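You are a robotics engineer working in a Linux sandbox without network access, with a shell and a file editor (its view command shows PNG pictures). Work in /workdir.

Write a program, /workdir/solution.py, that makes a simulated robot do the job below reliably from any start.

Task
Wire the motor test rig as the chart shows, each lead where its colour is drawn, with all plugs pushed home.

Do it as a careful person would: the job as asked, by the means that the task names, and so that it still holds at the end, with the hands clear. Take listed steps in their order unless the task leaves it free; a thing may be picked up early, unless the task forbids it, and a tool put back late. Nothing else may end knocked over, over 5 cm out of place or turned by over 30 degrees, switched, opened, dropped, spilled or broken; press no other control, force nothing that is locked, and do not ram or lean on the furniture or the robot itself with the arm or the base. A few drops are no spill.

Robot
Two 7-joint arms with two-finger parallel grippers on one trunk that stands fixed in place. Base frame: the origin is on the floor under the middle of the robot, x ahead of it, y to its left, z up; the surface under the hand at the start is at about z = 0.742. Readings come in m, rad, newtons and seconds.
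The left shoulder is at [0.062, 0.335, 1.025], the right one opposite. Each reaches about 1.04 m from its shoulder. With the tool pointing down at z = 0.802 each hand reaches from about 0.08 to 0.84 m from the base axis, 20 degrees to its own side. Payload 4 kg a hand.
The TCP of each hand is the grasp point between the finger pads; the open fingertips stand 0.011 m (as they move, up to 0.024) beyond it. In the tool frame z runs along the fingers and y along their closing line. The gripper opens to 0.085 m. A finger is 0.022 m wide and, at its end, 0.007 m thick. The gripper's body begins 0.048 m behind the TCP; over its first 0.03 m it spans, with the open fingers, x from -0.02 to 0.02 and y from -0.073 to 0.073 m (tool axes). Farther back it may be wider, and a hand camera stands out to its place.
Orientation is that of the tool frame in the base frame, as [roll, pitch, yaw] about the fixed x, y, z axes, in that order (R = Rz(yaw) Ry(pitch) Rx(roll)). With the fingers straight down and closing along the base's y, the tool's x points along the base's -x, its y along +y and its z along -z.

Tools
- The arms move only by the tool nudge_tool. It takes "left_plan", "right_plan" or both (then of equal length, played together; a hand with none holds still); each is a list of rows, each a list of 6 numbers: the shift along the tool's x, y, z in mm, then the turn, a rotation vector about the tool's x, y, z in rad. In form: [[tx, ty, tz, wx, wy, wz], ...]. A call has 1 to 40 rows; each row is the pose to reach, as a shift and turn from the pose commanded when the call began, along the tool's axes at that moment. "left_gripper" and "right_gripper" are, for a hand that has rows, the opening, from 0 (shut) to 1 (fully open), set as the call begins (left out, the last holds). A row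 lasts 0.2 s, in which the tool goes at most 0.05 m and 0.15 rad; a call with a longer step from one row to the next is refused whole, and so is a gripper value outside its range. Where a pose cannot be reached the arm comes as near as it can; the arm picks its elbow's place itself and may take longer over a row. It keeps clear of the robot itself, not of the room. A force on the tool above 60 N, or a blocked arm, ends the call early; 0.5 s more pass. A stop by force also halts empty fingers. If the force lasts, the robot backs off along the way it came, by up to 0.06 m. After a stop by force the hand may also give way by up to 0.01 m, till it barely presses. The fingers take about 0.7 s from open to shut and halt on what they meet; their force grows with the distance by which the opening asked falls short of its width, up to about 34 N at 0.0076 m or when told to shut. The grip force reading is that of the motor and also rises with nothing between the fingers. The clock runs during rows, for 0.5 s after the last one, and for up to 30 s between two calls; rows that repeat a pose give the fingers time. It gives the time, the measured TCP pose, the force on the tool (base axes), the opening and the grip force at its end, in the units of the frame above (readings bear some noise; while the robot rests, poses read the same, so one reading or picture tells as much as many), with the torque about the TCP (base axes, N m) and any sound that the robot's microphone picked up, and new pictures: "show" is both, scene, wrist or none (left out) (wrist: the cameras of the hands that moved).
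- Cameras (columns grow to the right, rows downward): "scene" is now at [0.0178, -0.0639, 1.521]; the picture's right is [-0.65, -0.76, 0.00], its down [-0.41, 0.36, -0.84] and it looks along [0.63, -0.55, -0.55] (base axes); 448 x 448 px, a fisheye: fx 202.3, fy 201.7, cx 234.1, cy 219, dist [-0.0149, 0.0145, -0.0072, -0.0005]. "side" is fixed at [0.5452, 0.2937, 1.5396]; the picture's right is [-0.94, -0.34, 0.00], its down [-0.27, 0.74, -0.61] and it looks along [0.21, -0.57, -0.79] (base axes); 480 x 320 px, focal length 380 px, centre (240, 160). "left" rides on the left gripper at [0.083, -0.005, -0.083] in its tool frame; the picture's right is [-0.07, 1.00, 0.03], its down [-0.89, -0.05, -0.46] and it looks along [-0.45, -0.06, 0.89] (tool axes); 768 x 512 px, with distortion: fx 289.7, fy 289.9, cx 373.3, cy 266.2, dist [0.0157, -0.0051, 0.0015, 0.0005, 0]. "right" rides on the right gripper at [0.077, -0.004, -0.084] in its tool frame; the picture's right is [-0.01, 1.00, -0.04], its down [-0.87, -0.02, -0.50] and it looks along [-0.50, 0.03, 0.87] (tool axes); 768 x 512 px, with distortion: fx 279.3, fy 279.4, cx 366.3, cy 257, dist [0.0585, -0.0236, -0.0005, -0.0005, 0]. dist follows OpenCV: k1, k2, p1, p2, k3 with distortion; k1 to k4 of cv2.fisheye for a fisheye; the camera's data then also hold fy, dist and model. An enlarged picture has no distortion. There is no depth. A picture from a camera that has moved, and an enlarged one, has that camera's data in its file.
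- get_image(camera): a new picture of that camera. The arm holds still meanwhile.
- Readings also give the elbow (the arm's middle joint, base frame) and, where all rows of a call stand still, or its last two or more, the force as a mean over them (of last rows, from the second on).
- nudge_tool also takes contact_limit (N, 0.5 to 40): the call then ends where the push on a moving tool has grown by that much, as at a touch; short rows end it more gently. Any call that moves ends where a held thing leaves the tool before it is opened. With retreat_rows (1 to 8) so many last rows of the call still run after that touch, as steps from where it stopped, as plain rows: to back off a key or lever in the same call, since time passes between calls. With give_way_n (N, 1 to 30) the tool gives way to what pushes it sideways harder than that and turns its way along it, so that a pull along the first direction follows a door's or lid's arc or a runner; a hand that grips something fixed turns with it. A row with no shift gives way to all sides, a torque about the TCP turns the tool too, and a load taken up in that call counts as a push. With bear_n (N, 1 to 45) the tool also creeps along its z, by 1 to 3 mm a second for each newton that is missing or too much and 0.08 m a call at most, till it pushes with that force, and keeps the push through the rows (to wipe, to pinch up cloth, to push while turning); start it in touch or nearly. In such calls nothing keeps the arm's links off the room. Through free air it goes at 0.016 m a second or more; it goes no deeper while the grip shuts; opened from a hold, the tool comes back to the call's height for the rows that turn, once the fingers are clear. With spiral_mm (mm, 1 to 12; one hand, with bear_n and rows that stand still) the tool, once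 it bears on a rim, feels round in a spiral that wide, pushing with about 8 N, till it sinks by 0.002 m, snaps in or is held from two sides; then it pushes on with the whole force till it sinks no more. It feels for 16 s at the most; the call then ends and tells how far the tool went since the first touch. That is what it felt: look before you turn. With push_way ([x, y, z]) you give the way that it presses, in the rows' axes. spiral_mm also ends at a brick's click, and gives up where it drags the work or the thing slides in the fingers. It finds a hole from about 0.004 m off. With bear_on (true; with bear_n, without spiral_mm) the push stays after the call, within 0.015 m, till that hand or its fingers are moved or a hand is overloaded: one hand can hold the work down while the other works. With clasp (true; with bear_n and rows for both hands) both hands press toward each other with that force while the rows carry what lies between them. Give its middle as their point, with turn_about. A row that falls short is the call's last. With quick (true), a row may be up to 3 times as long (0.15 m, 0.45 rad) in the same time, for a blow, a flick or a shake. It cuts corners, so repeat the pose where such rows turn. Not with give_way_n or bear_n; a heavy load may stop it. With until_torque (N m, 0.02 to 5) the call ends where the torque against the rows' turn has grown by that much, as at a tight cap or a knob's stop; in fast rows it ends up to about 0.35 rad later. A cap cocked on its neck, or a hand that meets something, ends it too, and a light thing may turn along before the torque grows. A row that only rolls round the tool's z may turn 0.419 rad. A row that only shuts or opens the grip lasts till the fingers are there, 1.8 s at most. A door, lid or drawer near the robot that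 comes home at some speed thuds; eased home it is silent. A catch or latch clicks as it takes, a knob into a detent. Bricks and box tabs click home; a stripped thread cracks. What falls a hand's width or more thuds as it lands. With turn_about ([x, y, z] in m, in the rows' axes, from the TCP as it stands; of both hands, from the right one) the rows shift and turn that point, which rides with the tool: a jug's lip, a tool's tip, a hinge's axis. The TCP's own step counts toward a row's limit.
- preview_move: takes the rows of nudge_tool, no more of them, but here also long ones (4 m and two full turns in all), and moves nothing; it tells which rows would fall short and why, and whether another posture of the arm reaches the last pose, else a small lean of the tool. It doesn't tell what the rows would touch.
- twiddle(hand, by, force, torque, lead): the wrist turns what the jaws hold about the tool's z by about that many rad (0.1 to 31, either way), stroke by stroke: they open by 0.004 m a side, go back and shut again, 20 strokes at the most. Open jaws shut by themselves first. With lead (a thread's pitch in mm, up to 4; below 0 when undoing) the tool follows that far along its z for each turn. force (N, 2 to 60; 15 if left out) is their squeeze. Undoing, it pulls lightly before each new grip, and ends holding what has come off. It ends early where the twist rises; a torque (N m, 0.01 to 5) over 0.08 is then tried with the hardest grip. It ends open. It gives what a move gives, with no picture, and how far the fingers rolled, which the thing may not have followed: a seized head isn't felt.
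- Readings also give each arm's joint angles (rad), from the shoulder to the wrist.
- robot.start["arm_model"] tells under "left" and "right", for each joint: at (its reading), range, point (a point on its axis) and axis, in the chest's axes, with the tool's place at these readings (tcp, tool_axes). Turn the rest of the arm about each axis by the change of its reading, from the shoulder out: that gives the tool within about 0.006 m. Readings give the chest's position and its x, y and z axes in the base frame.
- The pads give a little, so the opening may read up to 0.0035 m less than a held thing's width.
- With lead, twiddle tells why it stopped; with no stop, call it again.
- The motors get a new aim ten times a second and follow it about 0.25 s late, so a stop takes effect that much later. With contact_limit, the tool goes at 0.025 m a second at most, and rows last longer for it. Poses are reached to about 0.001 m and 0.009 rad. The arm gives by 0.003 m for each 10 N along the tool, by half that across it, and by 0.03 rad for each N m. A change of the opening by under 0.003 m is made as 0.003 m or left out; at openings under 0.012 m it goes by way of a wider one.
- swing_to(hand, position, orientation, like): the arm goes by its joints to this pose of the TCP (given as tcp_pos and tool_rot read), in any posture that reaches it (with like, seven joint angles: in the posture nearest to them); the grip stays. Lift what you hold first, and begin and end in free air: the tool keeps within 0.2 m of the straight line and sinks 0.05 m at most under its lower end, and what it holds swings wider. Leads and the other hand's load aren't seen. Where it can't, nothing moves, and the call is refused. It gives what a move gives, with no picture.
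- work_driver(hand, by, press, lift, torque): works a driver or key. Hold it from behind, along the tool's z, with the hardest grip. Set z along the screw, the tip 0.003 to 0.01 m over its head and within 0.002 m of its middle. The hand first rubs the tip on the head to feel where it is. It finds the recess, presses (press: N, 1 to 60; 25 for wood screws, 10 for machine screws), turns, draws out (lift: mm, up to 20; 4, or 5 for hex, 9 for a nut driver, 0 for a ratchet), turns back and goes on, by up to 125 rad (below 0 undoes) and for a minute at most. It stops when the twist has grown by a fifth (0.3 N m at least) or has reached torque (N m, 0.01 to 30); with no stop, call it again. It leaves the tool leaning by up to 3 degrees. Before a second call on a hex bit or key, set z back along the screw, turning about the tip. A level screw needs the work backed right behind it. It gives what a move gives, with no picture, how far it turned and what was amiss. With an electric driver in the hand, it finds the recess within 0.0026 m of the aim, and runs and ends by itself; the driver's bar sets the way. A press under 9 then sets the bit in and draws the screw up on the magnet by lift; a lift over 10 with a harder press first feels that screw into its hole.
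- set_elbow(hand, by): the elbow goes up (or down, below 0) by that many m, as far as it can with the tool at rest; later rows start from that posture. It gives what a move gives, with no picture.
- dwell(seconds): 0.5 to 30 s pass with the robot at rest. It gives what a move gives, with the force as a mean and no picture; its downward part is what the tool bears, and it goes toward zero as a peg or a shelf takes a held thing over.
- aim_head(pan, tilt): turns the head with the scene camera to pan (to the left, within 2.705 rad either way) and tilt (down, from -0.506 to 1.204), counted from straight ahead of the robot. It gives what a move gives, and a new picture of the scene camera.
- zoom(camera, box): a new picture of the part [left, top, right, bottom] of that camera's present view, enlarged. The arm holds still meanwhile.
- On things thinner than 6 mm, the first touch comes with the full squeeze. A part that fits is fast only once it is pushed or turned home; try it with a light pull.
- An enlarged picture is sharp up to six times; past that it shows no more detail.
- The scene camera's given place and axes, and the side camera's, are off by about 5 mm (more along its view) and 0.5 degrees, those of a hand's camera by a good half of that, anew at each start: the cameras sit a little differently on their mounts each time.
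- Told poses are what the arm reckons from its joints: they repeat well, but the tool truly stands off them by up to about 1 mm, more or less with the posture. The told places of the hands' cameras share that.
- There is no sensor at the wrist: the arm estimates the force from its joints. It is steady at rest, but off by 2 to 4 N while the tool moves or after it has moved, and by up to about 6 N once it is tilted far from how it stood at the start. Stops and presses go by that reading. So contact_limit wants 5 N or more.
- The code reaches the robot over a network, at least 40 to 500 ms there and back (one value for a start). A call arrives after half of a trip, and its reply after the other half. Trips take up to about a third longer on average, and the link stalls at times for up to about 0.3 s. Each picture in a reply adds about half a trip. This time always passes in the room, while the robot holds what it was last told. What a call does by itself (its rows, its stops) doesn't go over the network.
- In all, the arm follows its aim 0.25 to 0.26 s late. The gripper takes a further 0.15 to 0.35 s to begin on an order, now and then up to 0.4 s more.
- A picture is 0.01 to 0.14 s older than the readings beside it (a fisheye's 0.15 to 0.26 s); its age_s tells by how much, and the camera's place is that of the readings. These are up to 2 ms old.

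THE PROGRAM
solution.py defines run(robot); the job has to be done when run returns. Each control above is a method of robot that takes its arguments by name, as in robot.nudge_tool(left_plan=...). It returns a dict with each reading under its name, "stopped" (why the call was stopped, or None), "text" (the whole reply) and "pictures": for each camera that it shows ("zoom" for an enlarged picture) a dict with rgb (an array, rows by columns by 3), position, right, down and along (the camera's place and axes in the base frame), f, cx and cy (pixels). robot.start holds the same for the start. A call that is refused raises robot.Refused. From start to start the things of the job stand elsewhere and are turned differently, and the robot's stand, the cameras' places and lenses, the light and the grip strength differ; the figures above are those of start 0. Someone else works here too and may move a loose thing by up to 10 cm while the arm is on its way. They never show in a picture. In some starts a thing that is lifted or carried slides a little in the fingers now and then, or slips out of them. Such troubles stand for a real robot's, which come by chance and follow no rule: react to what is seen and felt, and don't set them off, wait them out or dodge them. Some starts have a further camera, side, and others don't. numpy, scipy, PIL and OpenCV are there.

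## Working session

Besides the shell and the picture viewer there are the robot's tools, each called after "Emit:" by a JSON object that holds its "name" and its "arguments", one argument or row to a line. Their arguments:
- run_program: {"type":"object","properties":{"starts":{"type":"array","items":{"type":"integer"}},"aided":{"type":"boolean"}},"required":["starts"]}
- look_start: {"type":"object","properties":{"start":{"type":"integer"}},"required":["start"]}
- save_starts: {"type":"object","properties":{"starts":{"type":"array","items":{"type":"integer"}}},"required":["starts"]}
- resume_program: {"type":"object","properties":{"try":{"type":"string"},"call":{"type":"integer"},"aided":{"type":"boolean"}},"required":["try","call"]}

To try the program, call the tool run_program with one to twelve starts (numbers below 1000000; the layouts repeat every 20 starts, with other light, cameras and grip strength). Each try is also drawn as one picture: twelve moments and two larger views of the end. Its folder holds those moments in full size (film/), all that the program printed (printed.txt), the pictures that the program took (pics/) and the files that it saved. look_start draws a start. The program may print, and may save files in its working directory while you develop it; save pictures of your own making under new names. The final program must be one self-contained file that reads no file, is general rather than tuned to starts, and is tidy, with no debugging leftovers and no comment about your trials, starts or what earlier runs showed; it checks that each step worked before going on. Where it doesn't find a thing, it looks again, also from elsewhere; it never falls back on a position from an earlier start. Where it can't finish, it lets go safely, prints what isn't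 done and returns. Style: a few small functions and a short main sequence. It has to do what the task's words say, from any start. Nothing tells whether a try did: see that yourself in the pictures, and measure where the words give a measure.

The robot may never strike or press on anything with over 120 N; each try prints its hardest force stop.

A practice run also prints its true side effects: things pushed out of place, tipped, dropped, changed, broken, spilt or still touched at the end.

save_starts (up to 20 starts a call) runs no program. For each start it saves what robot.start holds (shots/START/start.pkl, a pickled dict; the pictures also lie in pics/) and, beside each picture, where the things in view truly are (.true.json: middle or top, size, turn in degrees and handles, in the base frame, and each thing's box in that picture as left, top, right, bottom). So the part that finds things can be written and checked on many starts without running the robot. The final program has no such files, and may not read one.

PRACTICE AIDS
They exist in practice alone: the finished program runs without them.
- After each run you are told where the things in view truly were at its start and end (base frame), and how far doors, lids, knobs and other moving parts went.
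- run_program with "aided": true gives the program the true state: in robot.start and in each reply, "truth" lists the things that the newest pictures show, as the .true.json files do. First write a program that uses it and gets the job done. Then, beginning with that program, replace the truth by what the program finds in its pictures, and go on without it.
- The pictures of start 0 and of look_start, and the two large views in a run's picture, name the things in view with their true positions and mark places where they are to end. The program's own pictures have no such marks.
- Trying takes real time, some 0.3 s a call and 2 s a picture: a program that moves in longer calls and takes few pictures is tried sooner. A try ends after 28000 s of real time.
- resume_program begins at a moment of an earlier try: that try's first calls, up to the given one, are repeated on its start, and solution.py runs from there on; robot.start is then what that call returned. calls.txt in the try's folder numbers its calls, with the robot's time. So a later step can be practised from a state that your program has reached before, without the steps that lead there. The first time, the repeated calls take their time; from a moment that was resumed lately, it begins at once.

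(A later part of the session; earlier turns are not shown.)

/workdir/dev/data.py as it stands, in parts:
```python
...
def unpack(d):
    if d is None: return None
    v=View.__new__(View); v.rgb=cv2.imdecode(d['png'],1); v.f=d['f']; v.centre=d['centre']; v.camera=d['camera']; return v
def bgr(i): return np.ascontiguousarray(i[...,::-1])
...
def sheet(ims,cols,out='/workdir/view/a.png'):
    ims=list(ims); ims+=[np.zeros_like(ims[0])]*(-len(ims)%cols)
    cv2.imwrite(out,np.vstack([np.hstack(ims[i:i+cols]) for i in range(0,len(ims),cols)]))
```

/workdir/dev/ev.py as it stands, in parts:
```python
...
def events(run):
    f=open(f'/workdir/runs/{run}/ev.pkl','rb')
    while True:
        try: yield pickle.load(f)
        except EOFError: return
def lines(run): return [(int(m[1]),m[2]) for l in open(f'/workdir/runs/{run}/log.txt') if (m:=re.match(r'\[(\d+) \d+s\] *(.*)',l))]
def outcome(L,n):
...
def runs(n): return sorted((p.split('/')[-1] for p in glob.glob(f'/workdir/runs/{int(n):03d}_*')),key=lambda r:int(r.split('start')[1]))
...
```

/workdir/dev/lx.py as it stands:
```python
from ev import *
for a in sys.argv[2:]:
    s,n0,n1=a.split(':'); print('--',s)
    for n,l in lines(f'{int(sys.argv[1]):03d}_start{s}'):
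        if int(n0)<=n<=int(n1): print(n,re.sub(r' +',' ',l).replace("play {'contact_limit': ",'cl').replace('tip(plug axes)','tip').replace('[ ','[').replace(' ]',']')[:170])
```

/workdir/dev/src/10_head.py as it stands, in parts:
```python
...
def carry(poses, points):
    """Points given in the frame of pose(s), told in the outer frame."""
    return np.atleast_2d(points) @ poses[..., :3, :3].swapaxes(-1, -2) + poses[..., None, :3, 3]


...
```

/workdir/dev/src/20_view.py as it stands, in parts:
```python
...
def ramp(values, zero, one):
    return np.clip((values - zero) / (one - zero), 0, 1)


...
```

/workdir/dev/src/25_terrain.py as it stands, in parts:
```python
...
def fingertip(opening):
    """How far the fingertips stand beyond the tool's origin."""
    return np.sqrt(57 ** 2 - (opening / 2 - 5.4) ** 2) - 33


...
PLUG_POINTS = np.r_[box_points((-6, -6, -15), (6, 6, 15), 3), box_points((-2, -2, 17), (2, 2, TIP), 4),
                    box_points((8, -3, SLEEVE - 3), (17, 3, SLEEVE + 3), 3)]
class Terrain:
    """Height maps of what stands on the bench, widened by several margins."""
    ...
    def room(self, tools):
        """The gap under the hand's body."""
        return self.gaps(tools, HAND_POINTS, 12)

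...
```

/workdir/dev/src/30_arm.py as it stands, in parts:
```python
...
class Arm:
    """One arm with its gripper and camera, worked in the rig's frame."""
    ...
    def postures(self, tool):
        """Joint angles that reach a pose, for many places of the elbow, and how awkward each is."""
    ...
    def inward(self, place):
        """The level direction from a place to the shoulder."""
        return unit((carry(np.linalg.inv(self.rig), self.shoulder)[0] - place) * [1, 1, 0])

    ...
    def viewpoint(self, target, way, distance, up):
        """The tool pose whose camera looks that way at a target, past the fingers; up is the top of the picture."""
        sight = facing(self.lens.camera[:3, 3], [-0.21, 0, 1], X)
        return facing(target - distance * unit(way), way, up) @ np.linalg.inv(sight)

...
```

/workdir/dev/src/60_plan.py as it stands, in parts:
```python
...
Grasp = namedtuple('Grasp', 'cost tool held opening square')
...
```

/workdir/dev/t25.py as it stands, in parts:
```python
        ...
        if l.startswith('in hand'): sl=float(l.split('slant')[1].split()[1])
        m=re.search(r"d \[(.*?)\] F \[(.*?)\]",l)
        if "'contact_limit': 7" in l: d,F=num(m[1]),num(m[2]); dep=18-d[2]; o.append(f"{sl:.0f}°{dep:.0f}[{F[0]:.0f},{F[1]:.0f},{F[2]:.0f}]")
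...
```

View /workdir/view/a.png

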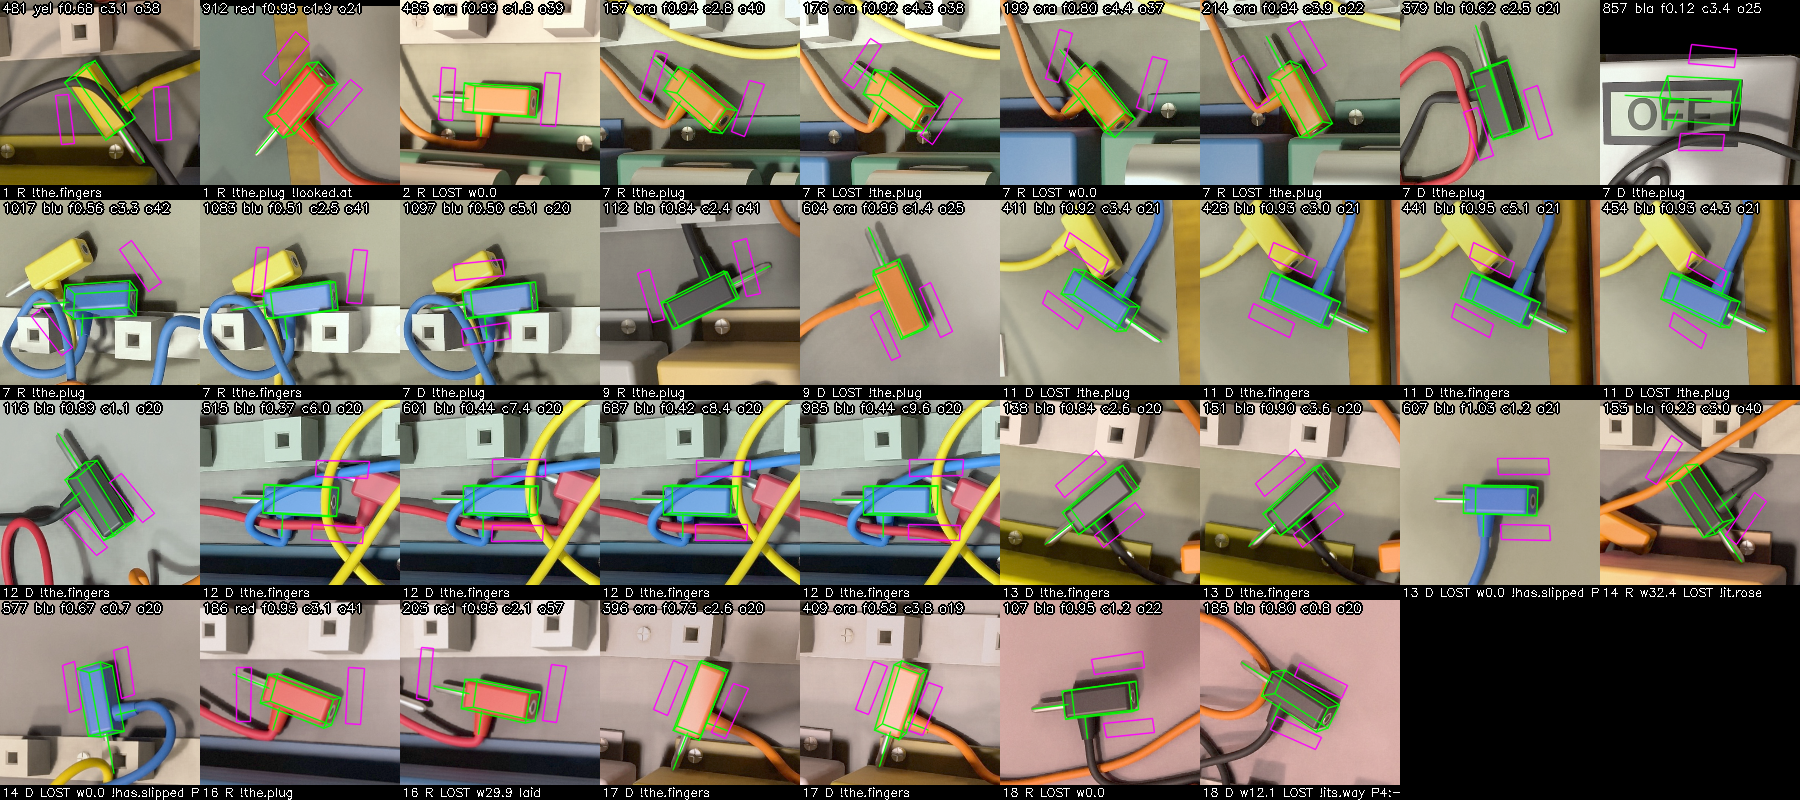

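```bash
cd /workdir/dev && export OMP_NUM_THREADS=1 && cat > t30.py <<'E'
# grasp features against outcomes
from ev import *
R=[]
for N in sys.argv[1:]:
  for r in runs(N):
    L=lines(r)
    for e in events(r):
        if e['kind']=='inspect': last=e
        if e['kind']=='plan':
            t=outcome(L,e['n']); g=Grasp(*e['grasp'])
            if not t or not (t.startswith(('w','LOST','!the.plug','!the.fingers'))): continue
            x,y,z=carry(g.held,PLUG_POINTS).T; w=g.opening-7; z=z-fingertip(w); within=np.minimum(11-abs(x),-z); d=[];tc=[];nrm=[]
            for s in (y,-y):
                rc=s[within>-2].max(); k=ramp(s-rc,-2.5,0); d.append((within*k).max()); k=k*ramp(within,-1,2)+1e-9; tc.append(((x+1j*z)*k).sum()/k.sum())
            # how near the plug comes to the pads' way down
            near=np.min(np.where(abs(y)>g.opening/2-1,np.maximum(abs(x)-11,z),99))
            c=carry(np.linalg.inv(g.tool),last['clutter']) if len(last['clutter']) else np.zeros((0,3))
            cl=((abs(c[:,0])<12)&(abs(abs(c[:,1])-w/2-8)<7)&(c[:,2]<25)).sum()
            res='F' if t.startswith('!the.fingers') else 'M' if t.startswith(('LOST','!the.plug')) else 'L' if 'LOST' in t else 'ok'
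            dd=[l for n,l in L if e['n']<n<e['n']+12 and l.startswith('play') and 'TOUCH' in l]
            R.append(dict(r=r[4:],n=e['n'],res=res,o=g.opening,depth=min(d),off=abs(tc[0]-tc[1])/(w+4),skew=abs(g.held[1,2])*np.hypot(g.held[0,2],g.held[2,2]),cl=cl,near=near,sq=g.square,cost=g.cost,dd=dd[0].split(' d ')[1].split('w')[0] if dd else ''))
def table(k,edges):
    print(k,' | '.join(f"<{b}: "+' '.join(f"{c}{sum(a<=q[k]<b and q['res']==c for q in R)}" for c in ('ok','M','L','F')) for a,b in zip([-99]+edges,edges)))
table('o',[26,35,45,99]); table('depth',[3,4,5,6,8,99]); table('off',[.05,.1,.2,.3,9]); table('skew',[.05,.15,.3,1]); table('cl',[1,10,30,100,9999]); table('near',[2.3,3,4,6,999]); table('cost',[1,1.5,2,2.5,3,4,99])
for q in R:
    if q['res']=='F': print(q['r'],q['n'],q['cl'],round(q['near'],1),q['dd'])
E
python3 t30.py 13 14
```

```text
o <26: ok307 M12 L3 F16 | <35: ok17 M0 L0 F1 | <45: ok45 M9 L2 F3 | <99: ok77 M1 L1 F1
depth <3: ok85 M19 L3 F4 | <4: ok54 M1 L0 F5 | <5: ok74 M1 L0 F5 | <6: ok60 M0 L1 F3 | <8: ok121 M0 L2 F4 | <99: ok52 M1 L0 F0
off <0.05: ok365 M13 L4 F18 | <0.1: ok55 M6 L1 F2 | <0.2: ok20 M3 L1 F1 | <0.3: ok3 M0 L0 F0 | <9: ok3 M0 L0 F0
skew <0.05: ok336 M11 L3 F17 | <0.15: ok42 M4 L0 F0 | <0.3: ok32 M1 L2 F2 | <1: ok36 M6 L1 F2
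cl <1: ok274 M8 L3 F2 | <10: ok120 M7 L3 F10 | <30: ok33 M6 L0 F1 | <100: ok17 M1 L0 F4 | <9999: ok2 M0 L0 F4
near <2.3: ok59 M1 L0 F3 | <3: ok82 M2 L1 F7 | <4: ok81 M12 L4 F1 | <6: ok61 M3 L0 F4 | <999: ok163 M4 L1 F6
cost <1: ok119 M1 L1 F0 | <1.5: ok145 M3 L1 F2 | <2: ok72 M3 L1 F1 | <2.5: ok40 M3 L1 F1 | <3: ok31 M1 L1 F4 | <4: ok27 M7 L1 F6 | <99: ok12 M4 L0 F7
start0 679 2 2.1 [0.3 3.3 9.1] F [-2.9  1.4  1.2] 
start1 170 17 2.8 [-0.6  0.6  9.5] F [-0.2 -0.4  1.9] 
start5 816 6 99.0 [1.5 0.6 4.9] F [-0.4  2.1  4. ] 
start5 881 8 2.6 [-0.7  0.9  6.6] F [-1.7  0.2  2.4] 
start15 343 1 8.8 [-0.2  2.8 14.1] F [0.4 1.  1.7] 
start15 869 8 4.2 [-0.1  0.3  5.3] F [ 0.8 -0.1  1.4] 
start15 936 63 8.1 
start16 261 81 4.6 [0.2 0.1 9. ] F [1.  0.1 0.8] 
start1 481 1 5.9 [-1.5 -0.2  5.6] F [0.3 0.7 3.5] 
start7 1083 0 2.9 [-0.   1.1  8.9] F [-2.2 -0.5  2.2] 
start11 428 42 2.7 [0.4 1.1 7. ] F [3.2 3.3 2.4] 
start11 441 36 2.2 [-0.8 -0.1  6.2] F [2.1 0.2 4.2] 
start12 116 2 2.8 [0.2 0.7 9.6] F [ 0.7  1.6 -0.7] 
start12 515 208 11.1 [-0.5  1.3  8.2] F [1.7 1.3 0.1] 
start12 601 148 7.4 [0.1 0.2 5. ] F [-0.9  0.8 -0.6] 
start12 687 203 4.6 [0.5 0.1 5.5] F [-0.   1.5 -1.3] 
start12 985 248 8.6 [ 0.2  0.8 12.6] F [-0.7 -0.6 -0.8] 
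start13 138 0 2.2 [-1.6 -0.4  4.4] F [-3.1 -2.1  0.7] 
start13 151 1 3.5 [ 2.   1.3 14. ] F [-2.4 -1.4 -0.1] 
start17 396 4 2.5 [2.1 1.2 7.5] F [-0.5 -1.6  0.8] 
start17 409 3 2.9 [-0.1  1.6  7. ] F [ 1.5 -0.8  1.6] 
```

```bash
cd /workdir/dev && export OMP_NUM_THREADS=1 && python3 lx.py 14 24:876:1010 9:395:428 17:365:396 1:495:545 12:290:312 13:255:272 | grep -v "swing\|scan\|SURVEY" | cut -c1-150
```

```text
-- 24
883 INSPECT left yellow 0.22 at [-208.6 77. 39.] pin [0.6 -0.4 -0.7] sl [0.5 -0.5 0.7] moved 1
883 plan 3.4 grasp 1.1 o25 sq1 slant -57.3 z [-0.4 -0.4 -0.9] socket 8 [-0.2 1.]
893 picked w 17.2 miss [0.5 0. 0.3] F [-0.3 1.5 -0.7]
895 in hand 0.39 d [0.6 0.3 0.8] tip [-3.3 2.8 -0.2] slant -57.3 -51.5 w 16.9
898 cl14} TOUCH at [39.6 33.4 131.8] d [-9.2 0.2 -3.3] F [-5. 1.7 -1.6] w 16.9
898 SETBACK the hand was held up on its way < run run wire attempt advance insert travel
901 cl14} TOUCH at [21.6 104.4 101.9] d [-4.7 -21. 2.1] F [0.2 -0.4 -0.5] w 16.9
901 SETBACK the hand was held up on its way < run wire attempt advance lay_down travel
917 INSPECT left yellow 0.87 at [42.3 100.9 16.3] pin [0.6 -0.7 -0.5] sl [-0.5 -0.8 0.4] moved 0
917 plan 2.9 grasp 1.1 o25 sq1 slant -50.8 z [0.2 -0.1 -1.] socket 8 [0. 1.]
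925 picked w 16.9 miss [0.4 0. -0.7] F [-0.4 2.1 -1.7]
927 in hand 0.43 d [-0.1 0.4 0.5] tip [-1.1 0.9 0.4] slant -50.8 -49.0 w 16.9
930 cl14} TOUCH at [116.4 43.7 125.3] d [-12.5 5.1 -4.9] F [-8.9 0.3 -1.8] w 16.9
930 SETBACK the hand was held up on its way < run run wire attempt advance insert travel
931 cl14} TOUCH at [105.2 71.8 107.2] d [-9.4 -32.6 2.6] F [-9.8 -2.1 -1.6] w 16.9
931 SETBACK the hand was held up on its way < run wire attempt advance lay_down travel
943 INSPECT left yellow 0.92 at [66.6 94.8 6.] pin [-0.4 -0.9 -0.] sl [-0.9 0.4 0.1] moved 27
943 plan 4.4 grasp 2.2 o21 sq1 slant -79.8 z [-0. -0.2 -1.] socket 8 [-0.9 0.5]
951 cl14} TOUCH at [72.7 109.2 30.4] d [1.1 -0. -22.] F [1.5 1.9 3.2] w 16.9
951 picked w 16.9 miss [-0.1 0. -0.6] F [2.4 0.1 3.2]
952 cl14} TOUCH at [72.8 109.1 30.4] d [7.5 6.6 -94.6] F [-2.1 0. 0.5] w 16.9
952 SETBACK the hand was held back as it rose < <module> run run wire attempt advance rise
953 cl14} TOUCH at [75.9 110.1 30.9] d [10.1 -29.3 -27.4] F [1.9 4.6 -0.3] w 16.1
953 SETBACK the hand was held up on its way < run wire attempt advance lay_down travel
965 INSPECT left yellow 0.99 at [67.4 95.5 5.6] pin [-0.3 -1. -0.] sl [-0.9 0.3 0.1] moved 1
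965 plan 11.6 grasp 2.8 o21 sq1 slant 96.8 z [-0. 0.1 -1.] socket None None
976 cl14} TOUCH at [70. 102.6 27.8] d [-0.7 -0.2 -21.5] F [-2.2 0.9 -1.4] w 12.0
976 picked w 12.0 miss [0.2 0. -0.9] F [-0.7 2.3 -1.4]
977 cl14} TOUCH at [70. 102.6 27.8] d [0. 0. -97.2] F [-2. 1.4 -1.2] w 12.0
977 SETBACK the hand was held back as it rose < <module> run run wire attempt advance rise
978 cl14} TOUCH at [70.1 102.1 27.7] d [39.4 -38.4 -28.6] F [-1.6 0.4 -1.1] w 12.0
978 SETBACK the hand was held up on its way < run wire attempt advance lay_down travel
992 INSPECT left yellow 0.93 at [68.1 95.8 6.4] pin [-0.3 -1. -0.1] sl [-1. 0.3 0.] moved 1
992 plan 6.6 grasp 4.0 o21 sq1 slant -77.4 z [0. -0.1 -1.] socket 8 [-0.9 0.5]
1000 cl14} TOUCH at [70.4 106.5 31.9] d [0.1 -1. -22.1] F [-0.5 0.4 -1.] w 12.5
1000 picked w 12.5 miss [-0.1 0. -0.3] F [0. 0.6 -1.]
1001 cl14} TOUCH at [70.3 106.4 32.] d [-0.1 -0.1 -93.] F [-0.9 -0.1 -0.8] w 12.5
1001 SETBACK the hand was held back as it rose < <module> run run wire attempt advance rise
1002 cl14} TOUCH at [70.8 105.1 32.] d [8. -35.9 -26.8] F [-1.4 0.9 -1.4] w 14.8
1002 SETBACK the hand was held up on its way < run wire attempt advance lay_down travel
-- 9
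401 picked w 12.0 miss [0. 0. -0.2] F [0.7 1.3 -0.2]
403 in hand 0.59 d [-3.3 0.1 -4.] tip [8.6 -12.5 1.] slant -83.0 -102.1 w 12.0
408 cl14} the arm was blocked (hand on something outside) at [94.9 -21.4 132.2] d [1.8 -20.3 9.1] F [2.3 0.9 2.3] w 12.0
408 SETBACK the hand was held up on its way < run run wire attempt advance insert travel
409 cl14} TOUCH at [96.7 -9.7 123.6] d [2.9 -88.5 17.1] F [0.1 -2.3 1.4] w 12.0
409 SETBACK the hand was held up on its way < run wire attempt advance lay_down travel
-- 17
370 INSPECT right orange 0.58 at [-152.6 85.3 7.6] pin [-0. 1. -0.] sl [-1. -0. -0.1] moved 1
370 plan 5.3 grasp 3.0 o20 sq1 slant -69.3 z [-0. 0.3 -0.9] socket 5 [0.6 0.8]
380 picked w 12.0 miss [0.2 0. -0.7] F [0.2 0. -1.8]
382 in hand 0.05 d [-1.1 0.1 0.9] tip [0.4 -4.1 1.1] slant -69.3 -63.0 w 12.0
384 cl14} TOUCH at [23.7 -10.5 123.3] d [-24.2 2.5 -3.4] F [-6.1 -0.7 -1.3] w 12.0
384 SETBACK the hand was held up on its way < run run wire attempt advance insert travel
385 cl14} TOUCH at [13.5 61.5 103.2] d [-10.4 -19.1 -0.6] F [-3.7 -4.9 1.8] w 12.0
385 SETBACK the hand was held up on its way < run wire attempt advance lay_down travel
396 INSPECT right orange 0.73 at [-121.6 95.7 6.5] pin [-0.3 -1. 0.] sl [0.9 -0.3 -0.2] moved 33
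396 plan 4.8 grasp 2.6 o20 sq1 slant -75.2 z [-0.1 -0.2 -1.] socket 5 [0.6 0.8]
-- 1
502 picked w 20.8 miss [1.5 0. -1.2] F [0.4 0.5 -0.4]
504 cl14} TOUCH at [-46.9 126.8 99.3] d [-12.6 -15.8 -5.8] F [-3.2 -4.9 0.1] w 19.9
504 SETBACK the hand was held up on its way < run wire attempt advance lay_down travel
505 cl8} TOUCH at [-44. 127.6 46.1] d [2.9 0.8 12.3] F [0.5 -2.5 2.2] w 19.9
516 INSPECT right yellow 0.98 at [255.1 165.1 6.] pin [-0.8 0.6 -0.] sl [-0.6 -0.8 -0.] moved 11
516 plan 1.7 grasp 0.7 o20 sq1 slant -81.3 z [-0.1 0.1 -1.] socket 8 [0.2 1.]
526 picked w 12.0 miss [0.3 0. -0.4] F [0.4 -1.3 1.1]
528 in hand 0.35 d [0.4 0.4 0.1] tip [0.4 0.5 -0.4] slant -81.3 -82.5 w 12.0
537 PRESS 8 -inf
-- 12
290 cl14} TOUCH at [-107.5 147.9 98.9] d [-77.2 -62.9 13.9] F [-0.5 -2.5 -3.6] w 31.9
290 SETBACK the hand was held up on its way < run wire attempt advance lay_down travel
291 cl8} TOUCH at [-106.1 148.6 67.5] d [1.4 0.7 16.8] F [0.7 -0.1 0.9] w 31.9
301 INSPECT right orange 0.88 at [38.2 153. 6.] pin [0.8 0.6 -0.] sl [-0.6 0.8 0.1] moved 7
301 plan 4.0 grasp 2.2 o21 sq1 slant -64.6 z [0.3 0.4 -0.9] socket 5 [0.6 0.8]
310 picked w 12.8 miss [2. 0. -0.9] F [0.6 -1.7 -3.2]
312 in hand 0.32 d [0. 0.2 0.1] tip [0.3 -1.1 0.] slant -64.6 -62.8 w 12.8
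-- 13
255 cl14} TOUCH at [-54.9 168.5 85.6] d [-34.2 -17.3 0.6] F [-5.2 -3.5 0.6] w 34.0
255 SETBACK the hand was held up on its way < run wire attempt advance lay_down travel
```

```bash
cd /workdir/dev && export OMP_NUM_THREADS=1 && cat > vw.py <<'E'
# show views of the events at/after given calls: run start:n[:view] ...
from ev import *
T=[]
for a in sys.argv[2:]:
    s,n,*k=a.split(':')
    e=next(e for e in events(f'{int(sys.argv[1]):03d}_start{s}') if e['n']>=int(n) and e['views'])
    for i in (map(int,k[0]) if k else range(len(e['views']))):
        im=bgr(unpack(e['views'][i]).rgb); im=cv2.resize(im,(600,400),interpolation=cv2.INTER_AREA); cv2.putText(im,f"{s} {e['n']} {e['kind']}",(4,16),0,0.5,(255,0,255),2); T.append(im)
sheet(T,min(3,len(T)))
E
python3 vw.py 14 24:883:1 24:911:1 24:965:0 24:1135:1 24:1129:1 24:1335:0
```

```text
(no output)
```

View /workdir/view/a.png

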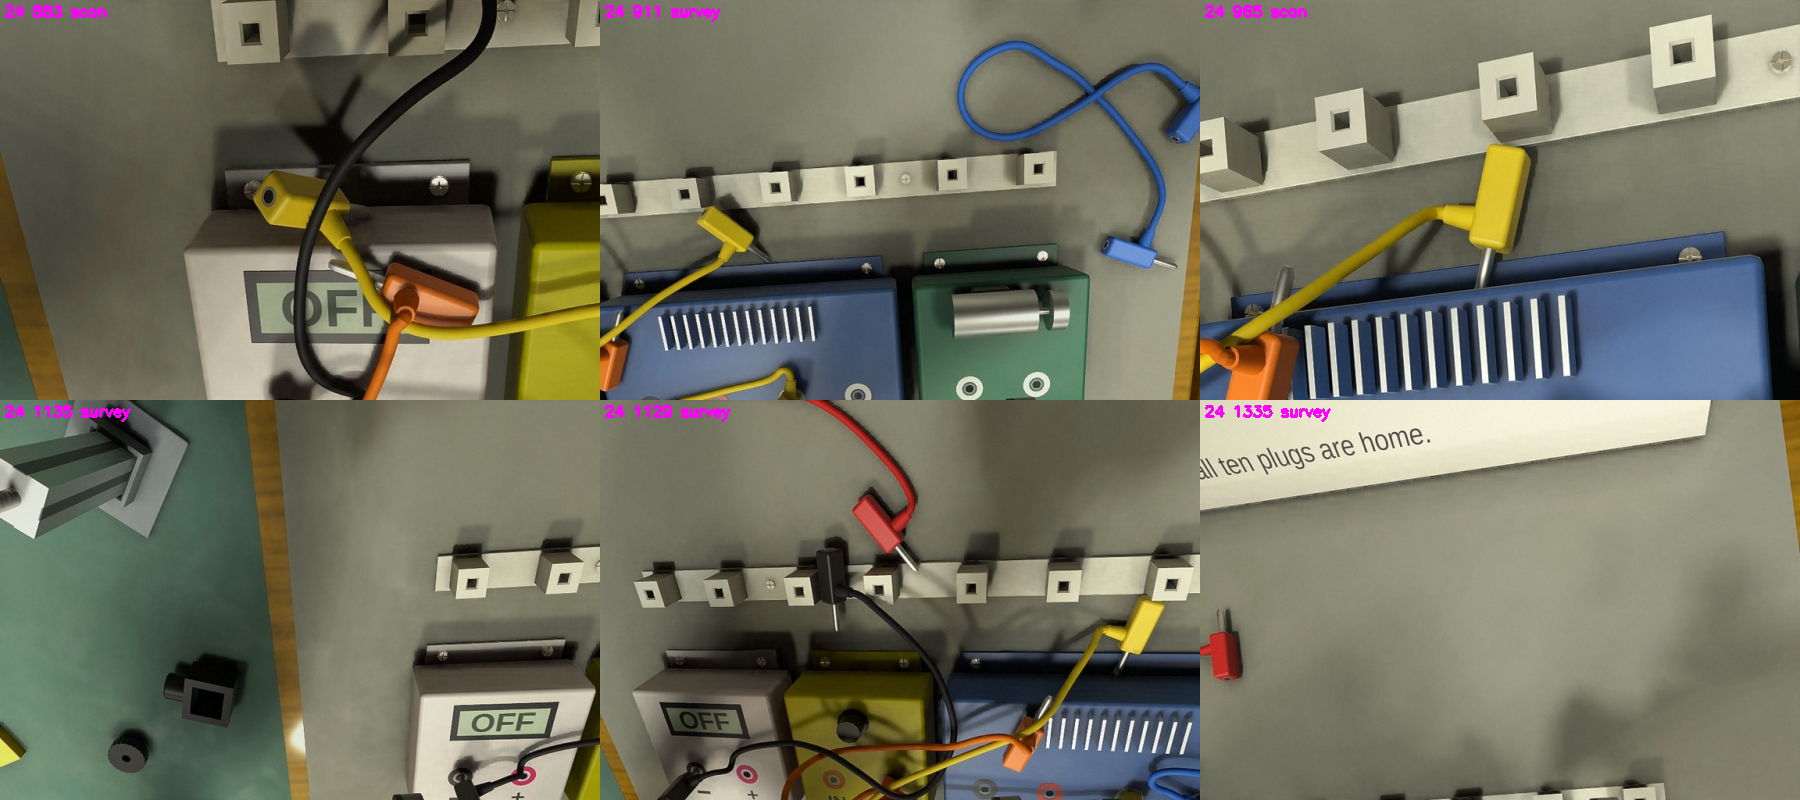

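```bash
cd /workdir/dev && export OMP_NUM_THREADS=1 && cat t14.py | head -20; cat > off.py <<'E'
from ev import *
class Fake:
    start=pickle.load(open('/workdir/shots/0/start.pkl','rb'))
def arm_of(r,side=None,k=1):
    e=[e for e,_ in zip((e for e in events(r) if e['kind']=='cal'),range(k+1))][-1]
    a=Arm(Fake,side or e['side'],Terrain()); a.rig,a.mount,a.grey=e['rig'],e['mount'],e['grey']; return a
E
cat > t31.py <<'E'
from off import *
for r,t in (('014_start24',(-77,154,6)),('014_start24',(-30,235,6)),('014_start1',(-337,161,6))):
  for side in ('left','right'):
    a=arm_of(r,side); t=np.array(t,float); inward=a.inward(t); aside=0.4*np.cross(inward,Z); print(r,side,carry(np.linalg.inv(a.rig),a.shoulder))
    for way in (aside,-0.6*inward,-aside):
        print([(len(a.postures(tool)[0]),int(a.terrain.room(tool))) for lean in (0,.1,.2,.35,.5,.75,1.1,1.6) for tool in [a.viewpoint(t,way-Z-lean*inward,252,Y)]])
E
python3 t31.py; grep -n "look" ../runs/014_start24/log.txt | head -8 | cut -c1-150
```

```text
# offline planner on recorded inspections
from ev import *
import types,time
from collections import Counter
T=Terrain(); C=Counter(); S=[]; k=0; t0=time.time()
for r in runs(sys.argv[1]):
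    robot=types.SimpleNamespace(start=pickle.load(open(f"/workdir/shots/{int(r.split('start')[1])%20}/start.pkl",'rb')))
    for e in events(r):
        if e['kind']=='cal': a=Arm(robot,e['side'],T); a.rig=e['rig']
        if e['kind']=='inspect': last=e
        if e['kind']=='plan':
            k+=1
            if k%int(sys.argv[2]): continue
            P,c,_=last['plug']; p=best_plan(a,grasps(T,P,last['clutter'],[]),[i for i,x in enumerate([0,1,1,2,0,2,3,4,3,4]) if x==c],4)
            C[('mat' if P[1,3]>135 else 'gap','old',e['socket'] is not None,'new',p.socket is not None)]+=1
            if p.socket is None and p.grasp:
                a.joints=a.posture(p.grasp.tool)[0]; cost,tool=min(laying_poses(a,p.grasp.held,np.array([P[0,3]/2,175,0])),key=lambda x:x[0]); L=tool@p.grasp.held
                if len(sys.argv)>3: print(round(cost,1),L[2,3].round(),L[:3,2],tool[:3,2],round(apart(tool,p.grasp.tool)[1]))
                S.append(grasp_tile(last,p.grasp,f"{r[9:]} {P[0,3]:.0f},{P[1,3]:.0f},{P[2,3]:.0f} pz{P[2,2]:.1f} sz{P[2,0]:.1f}",170))
print(sorted(C.items()),time.time()-t0); sheet(S[:45],9)
014_start24 left [[-428.11 -336.2   280.57]]
[(32, 116), (32, 117), (33, 112), (34, 101), (32, 91), (26, 81), (27, 45), (26, 16)]
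[(31, 89), (30, 75), (0, 61), (0, 55), (0, 38), (0, 28), (0, 4), (0, 0)]
[(30, 183), (31, 173), (32, 141), (33, 121), (34, 100), (0, 68), (0, 30), (0, 2)]
014_start24 right [[  80.13 -763.49  280.57]]
[(0, 142), (0, 119), (0, 108), (29, 98), (32, 84), (33, 53), (32, 30), (27, 17)]
[(33, 95), (34, 81), (33, 82), (32, 64), (30, 53), (27, 28), (17, 1), (26, -23)]
[(0, 135), (0, 127), (0, 118), (30, 102), (29, 85), (32, 72), (31, 47), (30, 5)]
014_start24 left [[-428.11 -336.2   280.57]]
[(32, 118), (32, 108), (33, 96), (33, 87), (33, 73), (32, 41), (28, 5), (29, -25)]
[(32, 88), (31, 74), (31, 61), (29, 42), (29, 25), (28, 3), (31, -19), (28, -40)]
[(25, -53), (29, 193), (30, 181), (31, 138), (34, 118), (32, 81), (29, 30), (17, -7)]
014_start24 right [[  80.13 -763.49  280.57]]
[(0, 180), (0, 149), (0, 136), (0, 100), (27, 78), (33, 39), (33, 15), (28, -25)]
[(31, 83), (33, 67), (34, 51), (33, 31), (32, 12), (29, -12), (17, -39), (24, -65)]
[(0, 154), (0, 144), (0, 116), (0, 95), (30, 84), (31, 49), (32, 8), (31, -33)]
014_start1 left [[-543.12 -519.71  292.17]]
[(30, 129), (30, 121), (29, 112), (32, 97), (33, 8), (32, -30), (29, -77), (28, -124)]
[(32, -22), (30, -38), (30, -53), (28, -73), (27, -91), (28, -114), (29, -131), (29, -156)]
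[(30, 46), (31, 36), (32, 24), (33, 5), (34, -14), (33, -47), (30, -85), (17, -123)]
014_start1 right [[ 120.34 -546.39  292.17]]
[(0, 182), (31, 166), (26, 152), (29, 115), (31, 94), (33, 62), (29, 24), (22, -12)]
[(34, 89), (32, 74), (32, 59), (31, 40), (29, 23), (29, 13), (30, -10), (31, -23)]
[(0, 21), (0, 16), (32, 10), (33, -8), (32, -27), (33, -34), (30, -54), (30, -63)]
3:[21 37s] SETBACK a place cannot be looked at < run run get_bearings use calibrate look
21:[71 154s] SETBACK a place cannot be looked at < plan locate scan look_round look
36:[113 236s] SETBACK a place cannot be looked at < plan locate scan look_round look
38:[121 248s] SETBACK a place cannot be looked at < plan locate scan look_round look
41:[135 275s] SETBACK a place cannot be looked at < plan locate scan look_round look
45:[150 304s] SETBACK a place cannot be looked at < plan locate scan look_round look
47:[158 319s] SETBACK a place cannot be looked at < plan locate scan look_round look
49:[166 333s] SETBACK a place cannot be looked at < plan locate scan look_round look
```

```bash
cd /workdir/dev && export OMP_NUM_THREADS=1 && cat > t32.py <<'E'
from ev import *
from collections import Counter
C=Counter(); dt=[]
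for r in runs(sys.argv[1]):
    L=lines(r)
    for i,(n,l) in enumerate(L):
        if l.startswith('swing'):
            a,b=[np.array(x.split(),float) for x in re.findall(r'\[(.*?)\]',l)]
            k=('hold' in l, a.max()>4, 'big' if abs(b).max()>2 else 'mid' if abs(b).max()>1 else 'small'); C[k]+=1
            if ('hold' in l and (a.max()>4 or abs(b).max()>1.6)) or 'no way' in L[i+1][1]: print(r[9:],n,re.sub(' +',' ',l),'NOWAY'*('no way' in L[i+1][1]))
print(sorted((k[0],bool(k[1]),k[2],v) for k,v in C.items()))
E
python3 t32.py 14; python3 lx.py 14 1:1179:1260 | grep -v swing | cut -c1-130
```

```text
1 531 swing [1. 0.] [ 0.9 0.1 1.3 1.2 -1. -1.2 0.1] hold NOWAY
12 185 swing [56. 40.] [ 0.2 0.2 0. -0.8 0.4 0.3 -0.6] hold NOWAY
13 113 swing [43. 23.] [ 0.2 0.3 -0. -1. 0.4 0.6 -0.2] hold 
13 578 swing [46. 30.] [-0.1 0.4 -0.4 -1.4 0.8 0.7 -0.2] hold 
14 452 swing [41. 41.] [ 0.3 0.1 1.9 -0.7 -1.5 0.4 -0.8] hold 
16 595 swing [79. 32.] [ 0.3 0.1 -0.1 -0.8 0.5 0.3 -0.1] hold 
16 802 swing [5. 1.] [-0. 0. 0. 0. 0. -0. 0.] hold 
16 842 swing [9. 1.] [-0. 0. -0. 0. 0. 0. -0.] hold 
18 994 swing [5. 1.] [ 0.1 0. 0.1 -0.5 -0.1 0.4 -0.1] hold 
24 102 swing [10. 19.] [-0.2 -0.1 -0.7 0.6 -0.3 -0.8 -0.4]  NOWAY
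24 899 swing [5. 1.] [ 0.6 -0. 0.2 0.1 0.4 0.4 -0.6] hold 
24 1116 swing [15. 29.] [ 0.1 0.2 0.3 -0.4 0.1 0.3 -0.3]  NOWAY
[(False, False, 'big', 21), (False, False, 'mid', 198), (False, False, 'small', 496), (False, True, 'big', 1), (False, True, 'mid', 3), (False, True, 'small', 188), (True, False, 'mid', 42), (True, False, 'small', 110), (True, True, 'mid', 2), (True, True, 'small', 7)]
-- 1
1179 SURVEY [-175. 110. 0.] 
1179 SETBACK no red plug was found < wire attempt advance plan locate
1184 PRESS 0 -inf
1187 cl8} TOUCH at [-180.2 -1.1 93.9] d [-0.2 -1.1 8.1] F [0.7 1.4 3.5] w 0.0
1188 play {'bear_n': 45} at [-181. 0.5 93.8] d [-1.7 3.1 -0.1] F [6.3 -11.1 46.1] w 0.0
1189 PRESS 1 -0.0
1194 PRESS 2 -inf
1197 cl8} TOUCH at [-74.8 0.5 93.6] d [0.2 0.5 7.8] F [0.2 -1.6 3.5] w 0.0
1198 play {'bear_n': 45} at [-75.1 1. 93.4] d [-0.9 2.2 -0.2] F [6. -9.6 45.2] w 0.0
1199 PRESS 3 -0.5
1203 cl8} TOUCH at [-13.1 -0.1 94.2] d [-0.1 -0.1 8.4] F [0.4 -1.2 3.9] w 0.0
1204 play {'bear_n': 45} at [-13.1 0.1 94.] d [-0.4 1.9 -0.2] F [3.4 -12.4 46.2] w 0.0
1205 PRESS 4 0.2
1209 cl8} TOUCH at [27.2 -0.1 93.7] d [0.2 -0.1 7.9] F [-0.4 -0.6 3.4] w 0.0
1210 SETBACK end < _run_module_as_main _run_code <module> run attempt <lambda>
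1217 END real 2794 cpu 253
```

```bash
cd /workdir/dev && export OMP_NUM_THREADS=1 && ls ../runs/014_start1 && grep -n "^ *\(53[0-3]\|118[0-5]\)\b" ../runs/014_start1/calls.txt | cut -c1-260; grep "^ *\(18[4-7]\)\b" ../runs/014_start12/calls.txt | cut -c1-260; grep "^ *\(10[1-4]\|111[5-8]\)\b" ../runs/014_start24/calls.txt | cut -c1-260; python3 lx.py 14 1:200:232 12:176:186 24:90:104 | cut -c1-150; python3 vw.py 14 1:333:0 1:595:0 1:1217:0
```

```text
calls.txt
ev.pkl
film
film.png
log.txt
pics
printed.txt
solution.py
530:530 1115.5 s nudge_tool
531:531 1119.5 s swing_to
532:532 1121.7 s nudge_tool
533:533 1124.0 s nudge_tool
1180:1180 2353.3 s nudge_tool
1181:1181 2354.4 s nudge_tool
1182:1182 2357.1 s nudge_tool
1183:1183 2358.3 s nudge_tool
1184:1184 2359.4 s nudge_tool
1185:1185 2360.2 s nudge_tool
184 390.9 s zoom
185 393.6 s nudge_tool
186 396.1 s nudge_tool
187 398.3 s nudge_tool
101 214.3 s nudge_tool
102 216.8 s nudge_tool
103 219.0 s nudge_tool
104 221.0 s nudge_tool
1115 2057.9 s nudge_tool
1116 2059.7 s nudge_tool
1117 2059.8 s zoom
1118 2062.2 s nudge_tool
-- 1
208 picked w 12.0 miss [0.2 0. -0.9] F [1.4 -0.1 0.4]
210 in hand 0.62 d [-0.1 0.3 0.] tip [0.3 -0.9 0.1] slant -64.9 -63.3 w 12.0
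211 swing [1. 0.] [0.6 -0. 0.4 -0. -0.1 0.3 -0.3] hold
213 swing [1. 0.] [0.7 -0.1 0.5 0.1 0.2 0.2 -0.6] hold
217 in hand 0.57 d [-0.2 -0. -0.7] tip [-0.1 0.7 -0.1] slant -63.3 -63.4 w 12.0
219 cl7} TOUCH at [-204. -15.1 73.5] d [0.3 -0.1 4.3] F [-0.5 -0.1 3.5] w 12.0
228 cl8} TOUCH at [-219.9 0.8 99.2] d [0.1 0.8 13.4] F [1.1 0.3 1.2] w 0.0
229 heard: snap
229 play {'bear_n': 45} at [-220.5 1.9 93.8] d [-1.5 2.6 -5.4] F [6. -9.3 45.7] w 0.0
230 PRESS 0 -0.1
231 swing [31. 1.] [-0.1 0.1 -0.1 0. 0.1 -0.1 -0.1] 
-- 12
182 picked w 12.0 miss [-0.4 0. -0.7] F [1. 0.3 -3.1]
184 in hand 0.42 d [-0.7 -0.4 0.3] tip [-0.4 -0.7 0.7] slant -82.8 -81.9 w 12.0
185 cl14} OUT at [287.8 108.2 124.9] d [34.7 44.4 -4.] F [0.3 2.6 -1.7] w 12.0
185 swing [56. 40.] [0.2 0.2 0. -0.8 0.4 0.3 -0.6] hold
186 SETBACK there is no way to a pose < wire attempt advance insert travel _swing swing
-- 24
91 swing [0. 0.] [-0.7 -0.3 -0.7 0.7 0.2 -0.4 -0.] hold
95 in hand 0.65 d [0.1 -0.2 0.2] tip [-0.2 -0.3 -0.1] slant -90.2 -90.0 w 12.0
97 cl7} TOUCH at [-205.6 -20. 82.1] d [0.2 1.2 9.] F [0.8 0.2 -2.6] w 12.0
102 play {} OUT at [-198.5 -31.9 150.3] d [4.7 -7.8 -3.6] F [0.3 -0.6 0.3] w 37.7
102 swing [10. 19.] [-0.2 -0.1 -0.7 0.6 -0.3 -0.8 -0.4] 
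103 SETBACK there is no way to a pose < push_home press point_at travel _swing swingTraceback (most recent call last):
  File "/workdir/dev/vw.py", line 6, in <module>
    e=next(e for e in events(f'{int(sys.argv[1]):03d}_start{s}') if e['n']>=int(n) and e['views'])
StopIteration
```

View /workdir/view/a.png

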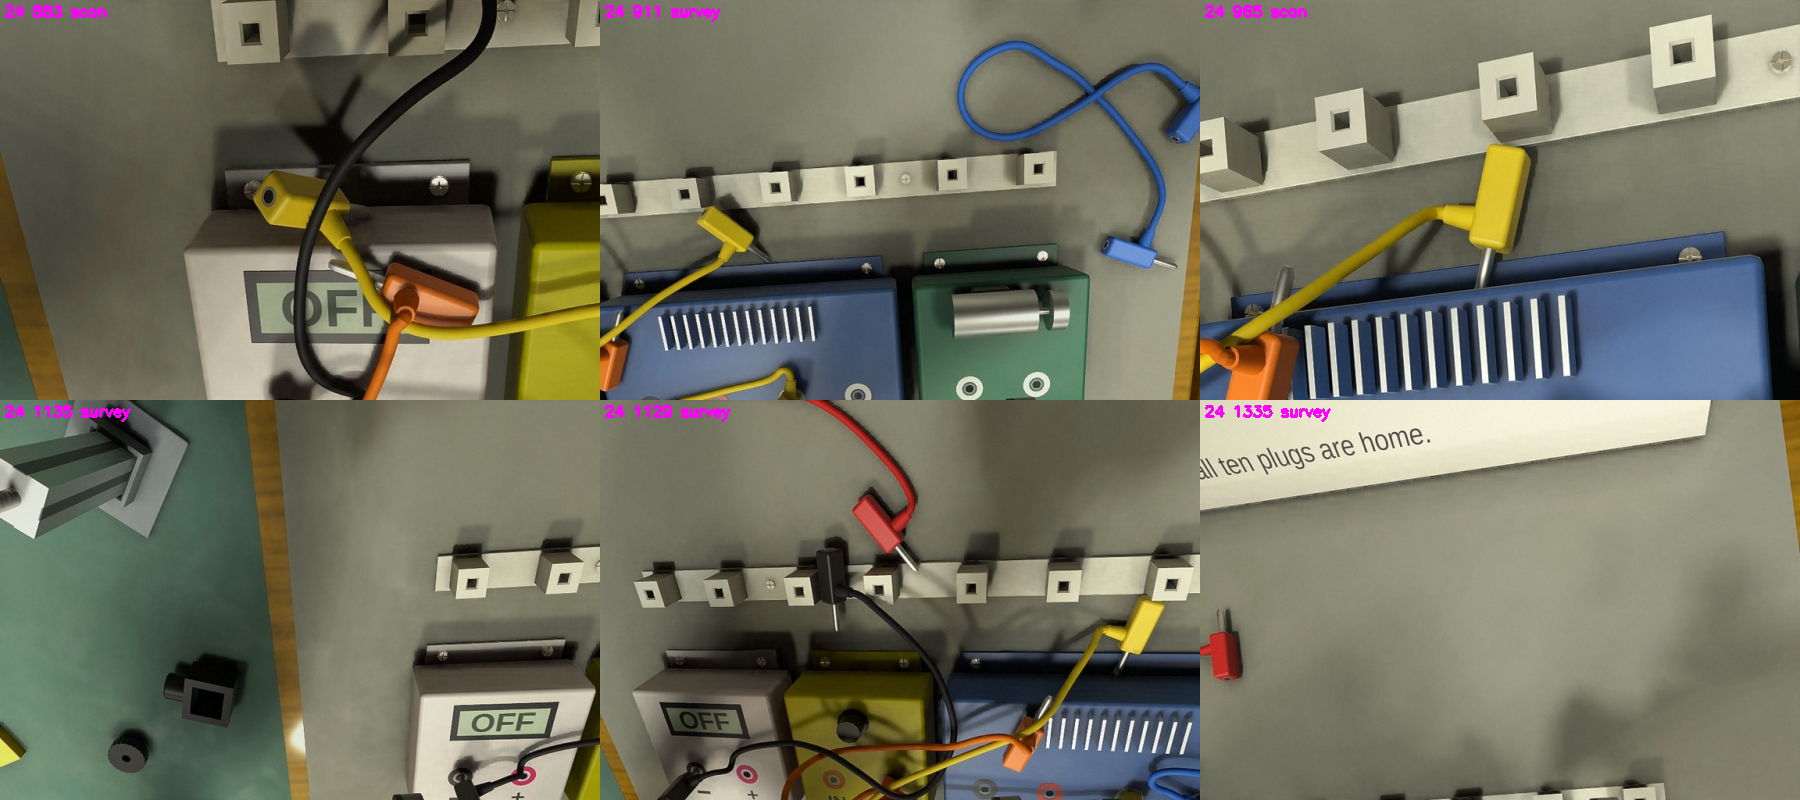

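```bash
cd /workdir/dev && export OMP_NUM_THREADS=1 && python3 vw.py 14 1:935:0 1:1179:0 1:1211:0
```

```text
(no output)
```

View /workdir/view/a.png

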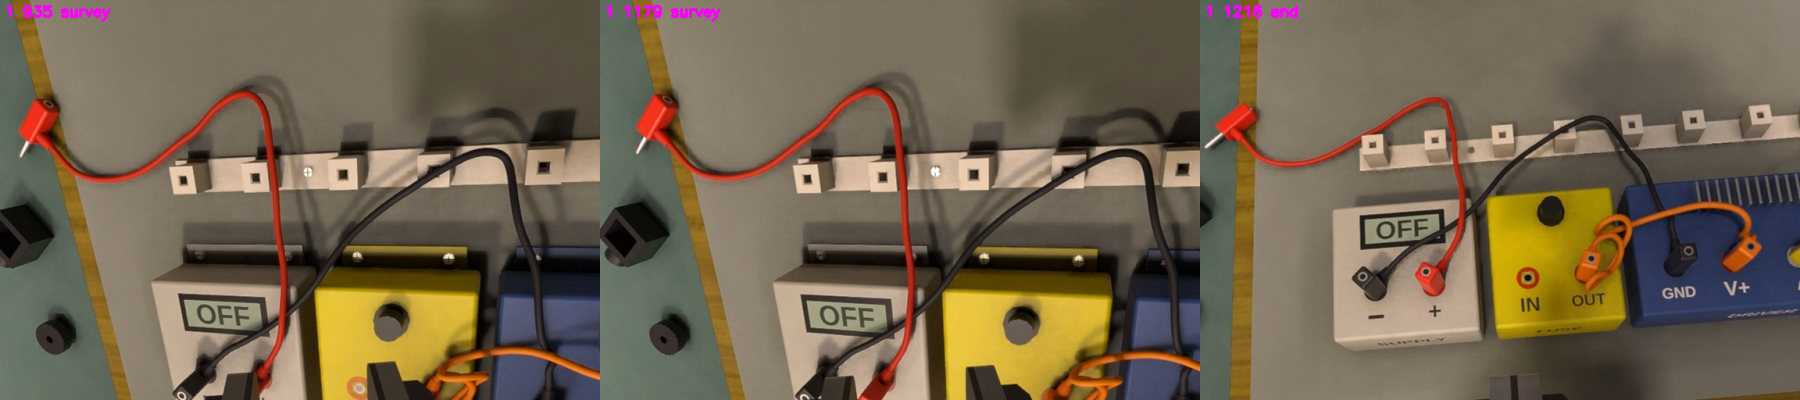

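```bash
cd /workdir/dev && export OMP_NUM_THREADS=1 && for f in ../runs/01[34]_*/log.txt; do grep -H "play" $f | grep -v "TOUCH\|SANK\|} *\(OUT\)\? *at" | sed 's/  */ /g; s/..\/runs\///; s/\/log.txt//' | cut -c1-215; done | grep -v "left the tool" | head -40
```

```text
013_start0:[891 1614s] play {'bear_n': 45} the force on the tool passed its limit at 60 N (the readings are from after the at [-221.2 -0.5 93.7] d [-1.4 1.3 -6.1] F [-0.4 2.1 -1.6] w 0.0
013_start1:[1146 2111s] play {} the force on the tool passed its limit at 60 N (the readings are from after the at [118.6 194.4 32.1] d [0.6 1.1 2.7] F [-0.5 0.1 1.9] w 2.9
013_start15:[261 600s] play {'bear_n': 45} the force on the tool passed its limit at 60 N (the readings are from after the at [-178.7 0.4 94.5] d [ 0.6 0.8 -5.5] F [0.6 0.2 0.2] w 0.0
013_start15:[647 1398s] play {} the arm was blocked at [-224.1 34.2 140.5] d [165.7 4.3 -27.2] F [1.7 1. 0.4] w 0.0
013_start15:[791 1696s] play {'bear_n': 45} the force on the tool passed its limit at 60 N (the readings are from after the at [178.7 1. 94.3] d [-1.3 2.3 -5. ] F [1. 2.1 1.4] w 0.0
013_start15:[943 1976s] play {'contact_limit': 8} the force on the tool passed its limit at 60 N (the readings are from after the at [-133. 175.7 39.6] d [-1.3 -0.1 10.5] F [0.1 0.7 0.2] w 20.1
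013_start2:[450 812s] play {} the arm was blocked at [-163.2 -64.8 128.5] d [ 4.3 23.3 -78.3] F [-3.7 -2.3 -5.5] w 2.4
013_start4:[190 426s] play {'contact_limit': 14} the arm was blocked (hand on something outside) at [ 87.6 13.6 225.7] d [-6.6 27.3 8.5] F [-0.8 -0.9 1.9] w 11.9
013_start6:[686 1336s] play {'contact_limit': 8} the force on the tool passed its limit at 60 N (the readings are from after the at [-116.7 -22. 75.4] d [-0. -1.1 10.7] F [-0.4 1.7 -1.1] w 0.0
013_start8:[103 195s] play {} the force on the tool passed its limit at 60 N (the readings are from after the at [-87.2 93.2 33.2] d [-0.4 4.3 5.9] F [-0.5 3.2 5.6] w 12.3
013_start8:[591 1170s] play {} the force on the tool passed its limit at 60 N (the readings are from after the at [ 9.4 -13.8 84.5] d [-3.8 -1.6 3.7] F [-6.8 -1.5 3.1] w 8.7
014_start11:[508 1017s] play {'bear_n': 45} the force on the tool passed its limit at 60 N (the readings are from after the at [112.5 0.2 93.9] d [-0.7 1.1 -5.9] F [1.8 0.1 6.6] w 0.0
014_start11:[593 1198s] play {'bear_n': 45} the force on the tool passed its limit at 60 N (the readings are from after the at [180.4 0.1 94. ] d [ 0.8 1.9 -5.5] F [0.8 0.4 2.4] w 0.0
014_start14:[746 1510s] play {'bear_n': 45} the force on the tool passed its limit at 77 N (the readings are from after the at [-76. 3. 97.1] d [-0.7 4.4 -0.5] F [ 0.4 -2.3 7.4] w 0.0
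014_start14:[751 1516s] play {'bear_n': 45} the force on the tool passed its limit at 99 N (the readings are from after the at [-76.8 3.1 97.6] d [-1.9 5.1 0.1] F [-0.2 0.3 7.2] w 0.0
014_start2:[222 474s] play {'bear_n': 45} the force on the tool passed its limit at 60 N (the readings are from after the at [218.8 -0. 94. ] d [-0.2 1. -5.1] F [ 0.1 -0.3 0.5] w 0.0
014_start2:[371 791s] play {'bear_n': 45} the force on the tool passed its limit at 61 N (the readings are from after the at [-179.6 0.2 94.1] d [-0.3 2.1 -5.6] F [-0.1 1. -1.1] w 0.0
014_start24:[48 96s] play {'bear_n': 10} the force on the tool passed its limit at 60 N (the readings are from after the at [-180.1 -24.2 63.7] d [-0.1 -0.1 0.1] F [-0.6 -0.3 0.9] w 0.0
014_start7:[1064 2156s] play {'bear_n': 45} the force on the tool passed its limit at 88 N (the readings are from after the at [224.8 3.5 96.8] d [ 5.1 5.1 -10.3] F [-2.1 -3.1 4.6] w 0.0
014_start9:[234 514s] play {'bear_n': 45} the force on the tool passed its limit at 60 N (the readings are from after the at [179.1 1.4 93.9] d [-0.9 2.4 -5.4] F [-2.1 0.5 5.1] w 0.0
014_start9:[408 886s] play {'contact_limit': 14} the arm was blocked (hand on something outside) at [ 94.9 -21.4 132.2] d [ 1.8 -20.3 9.1] F [2.3 0.9 2.3] w 12.0
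```

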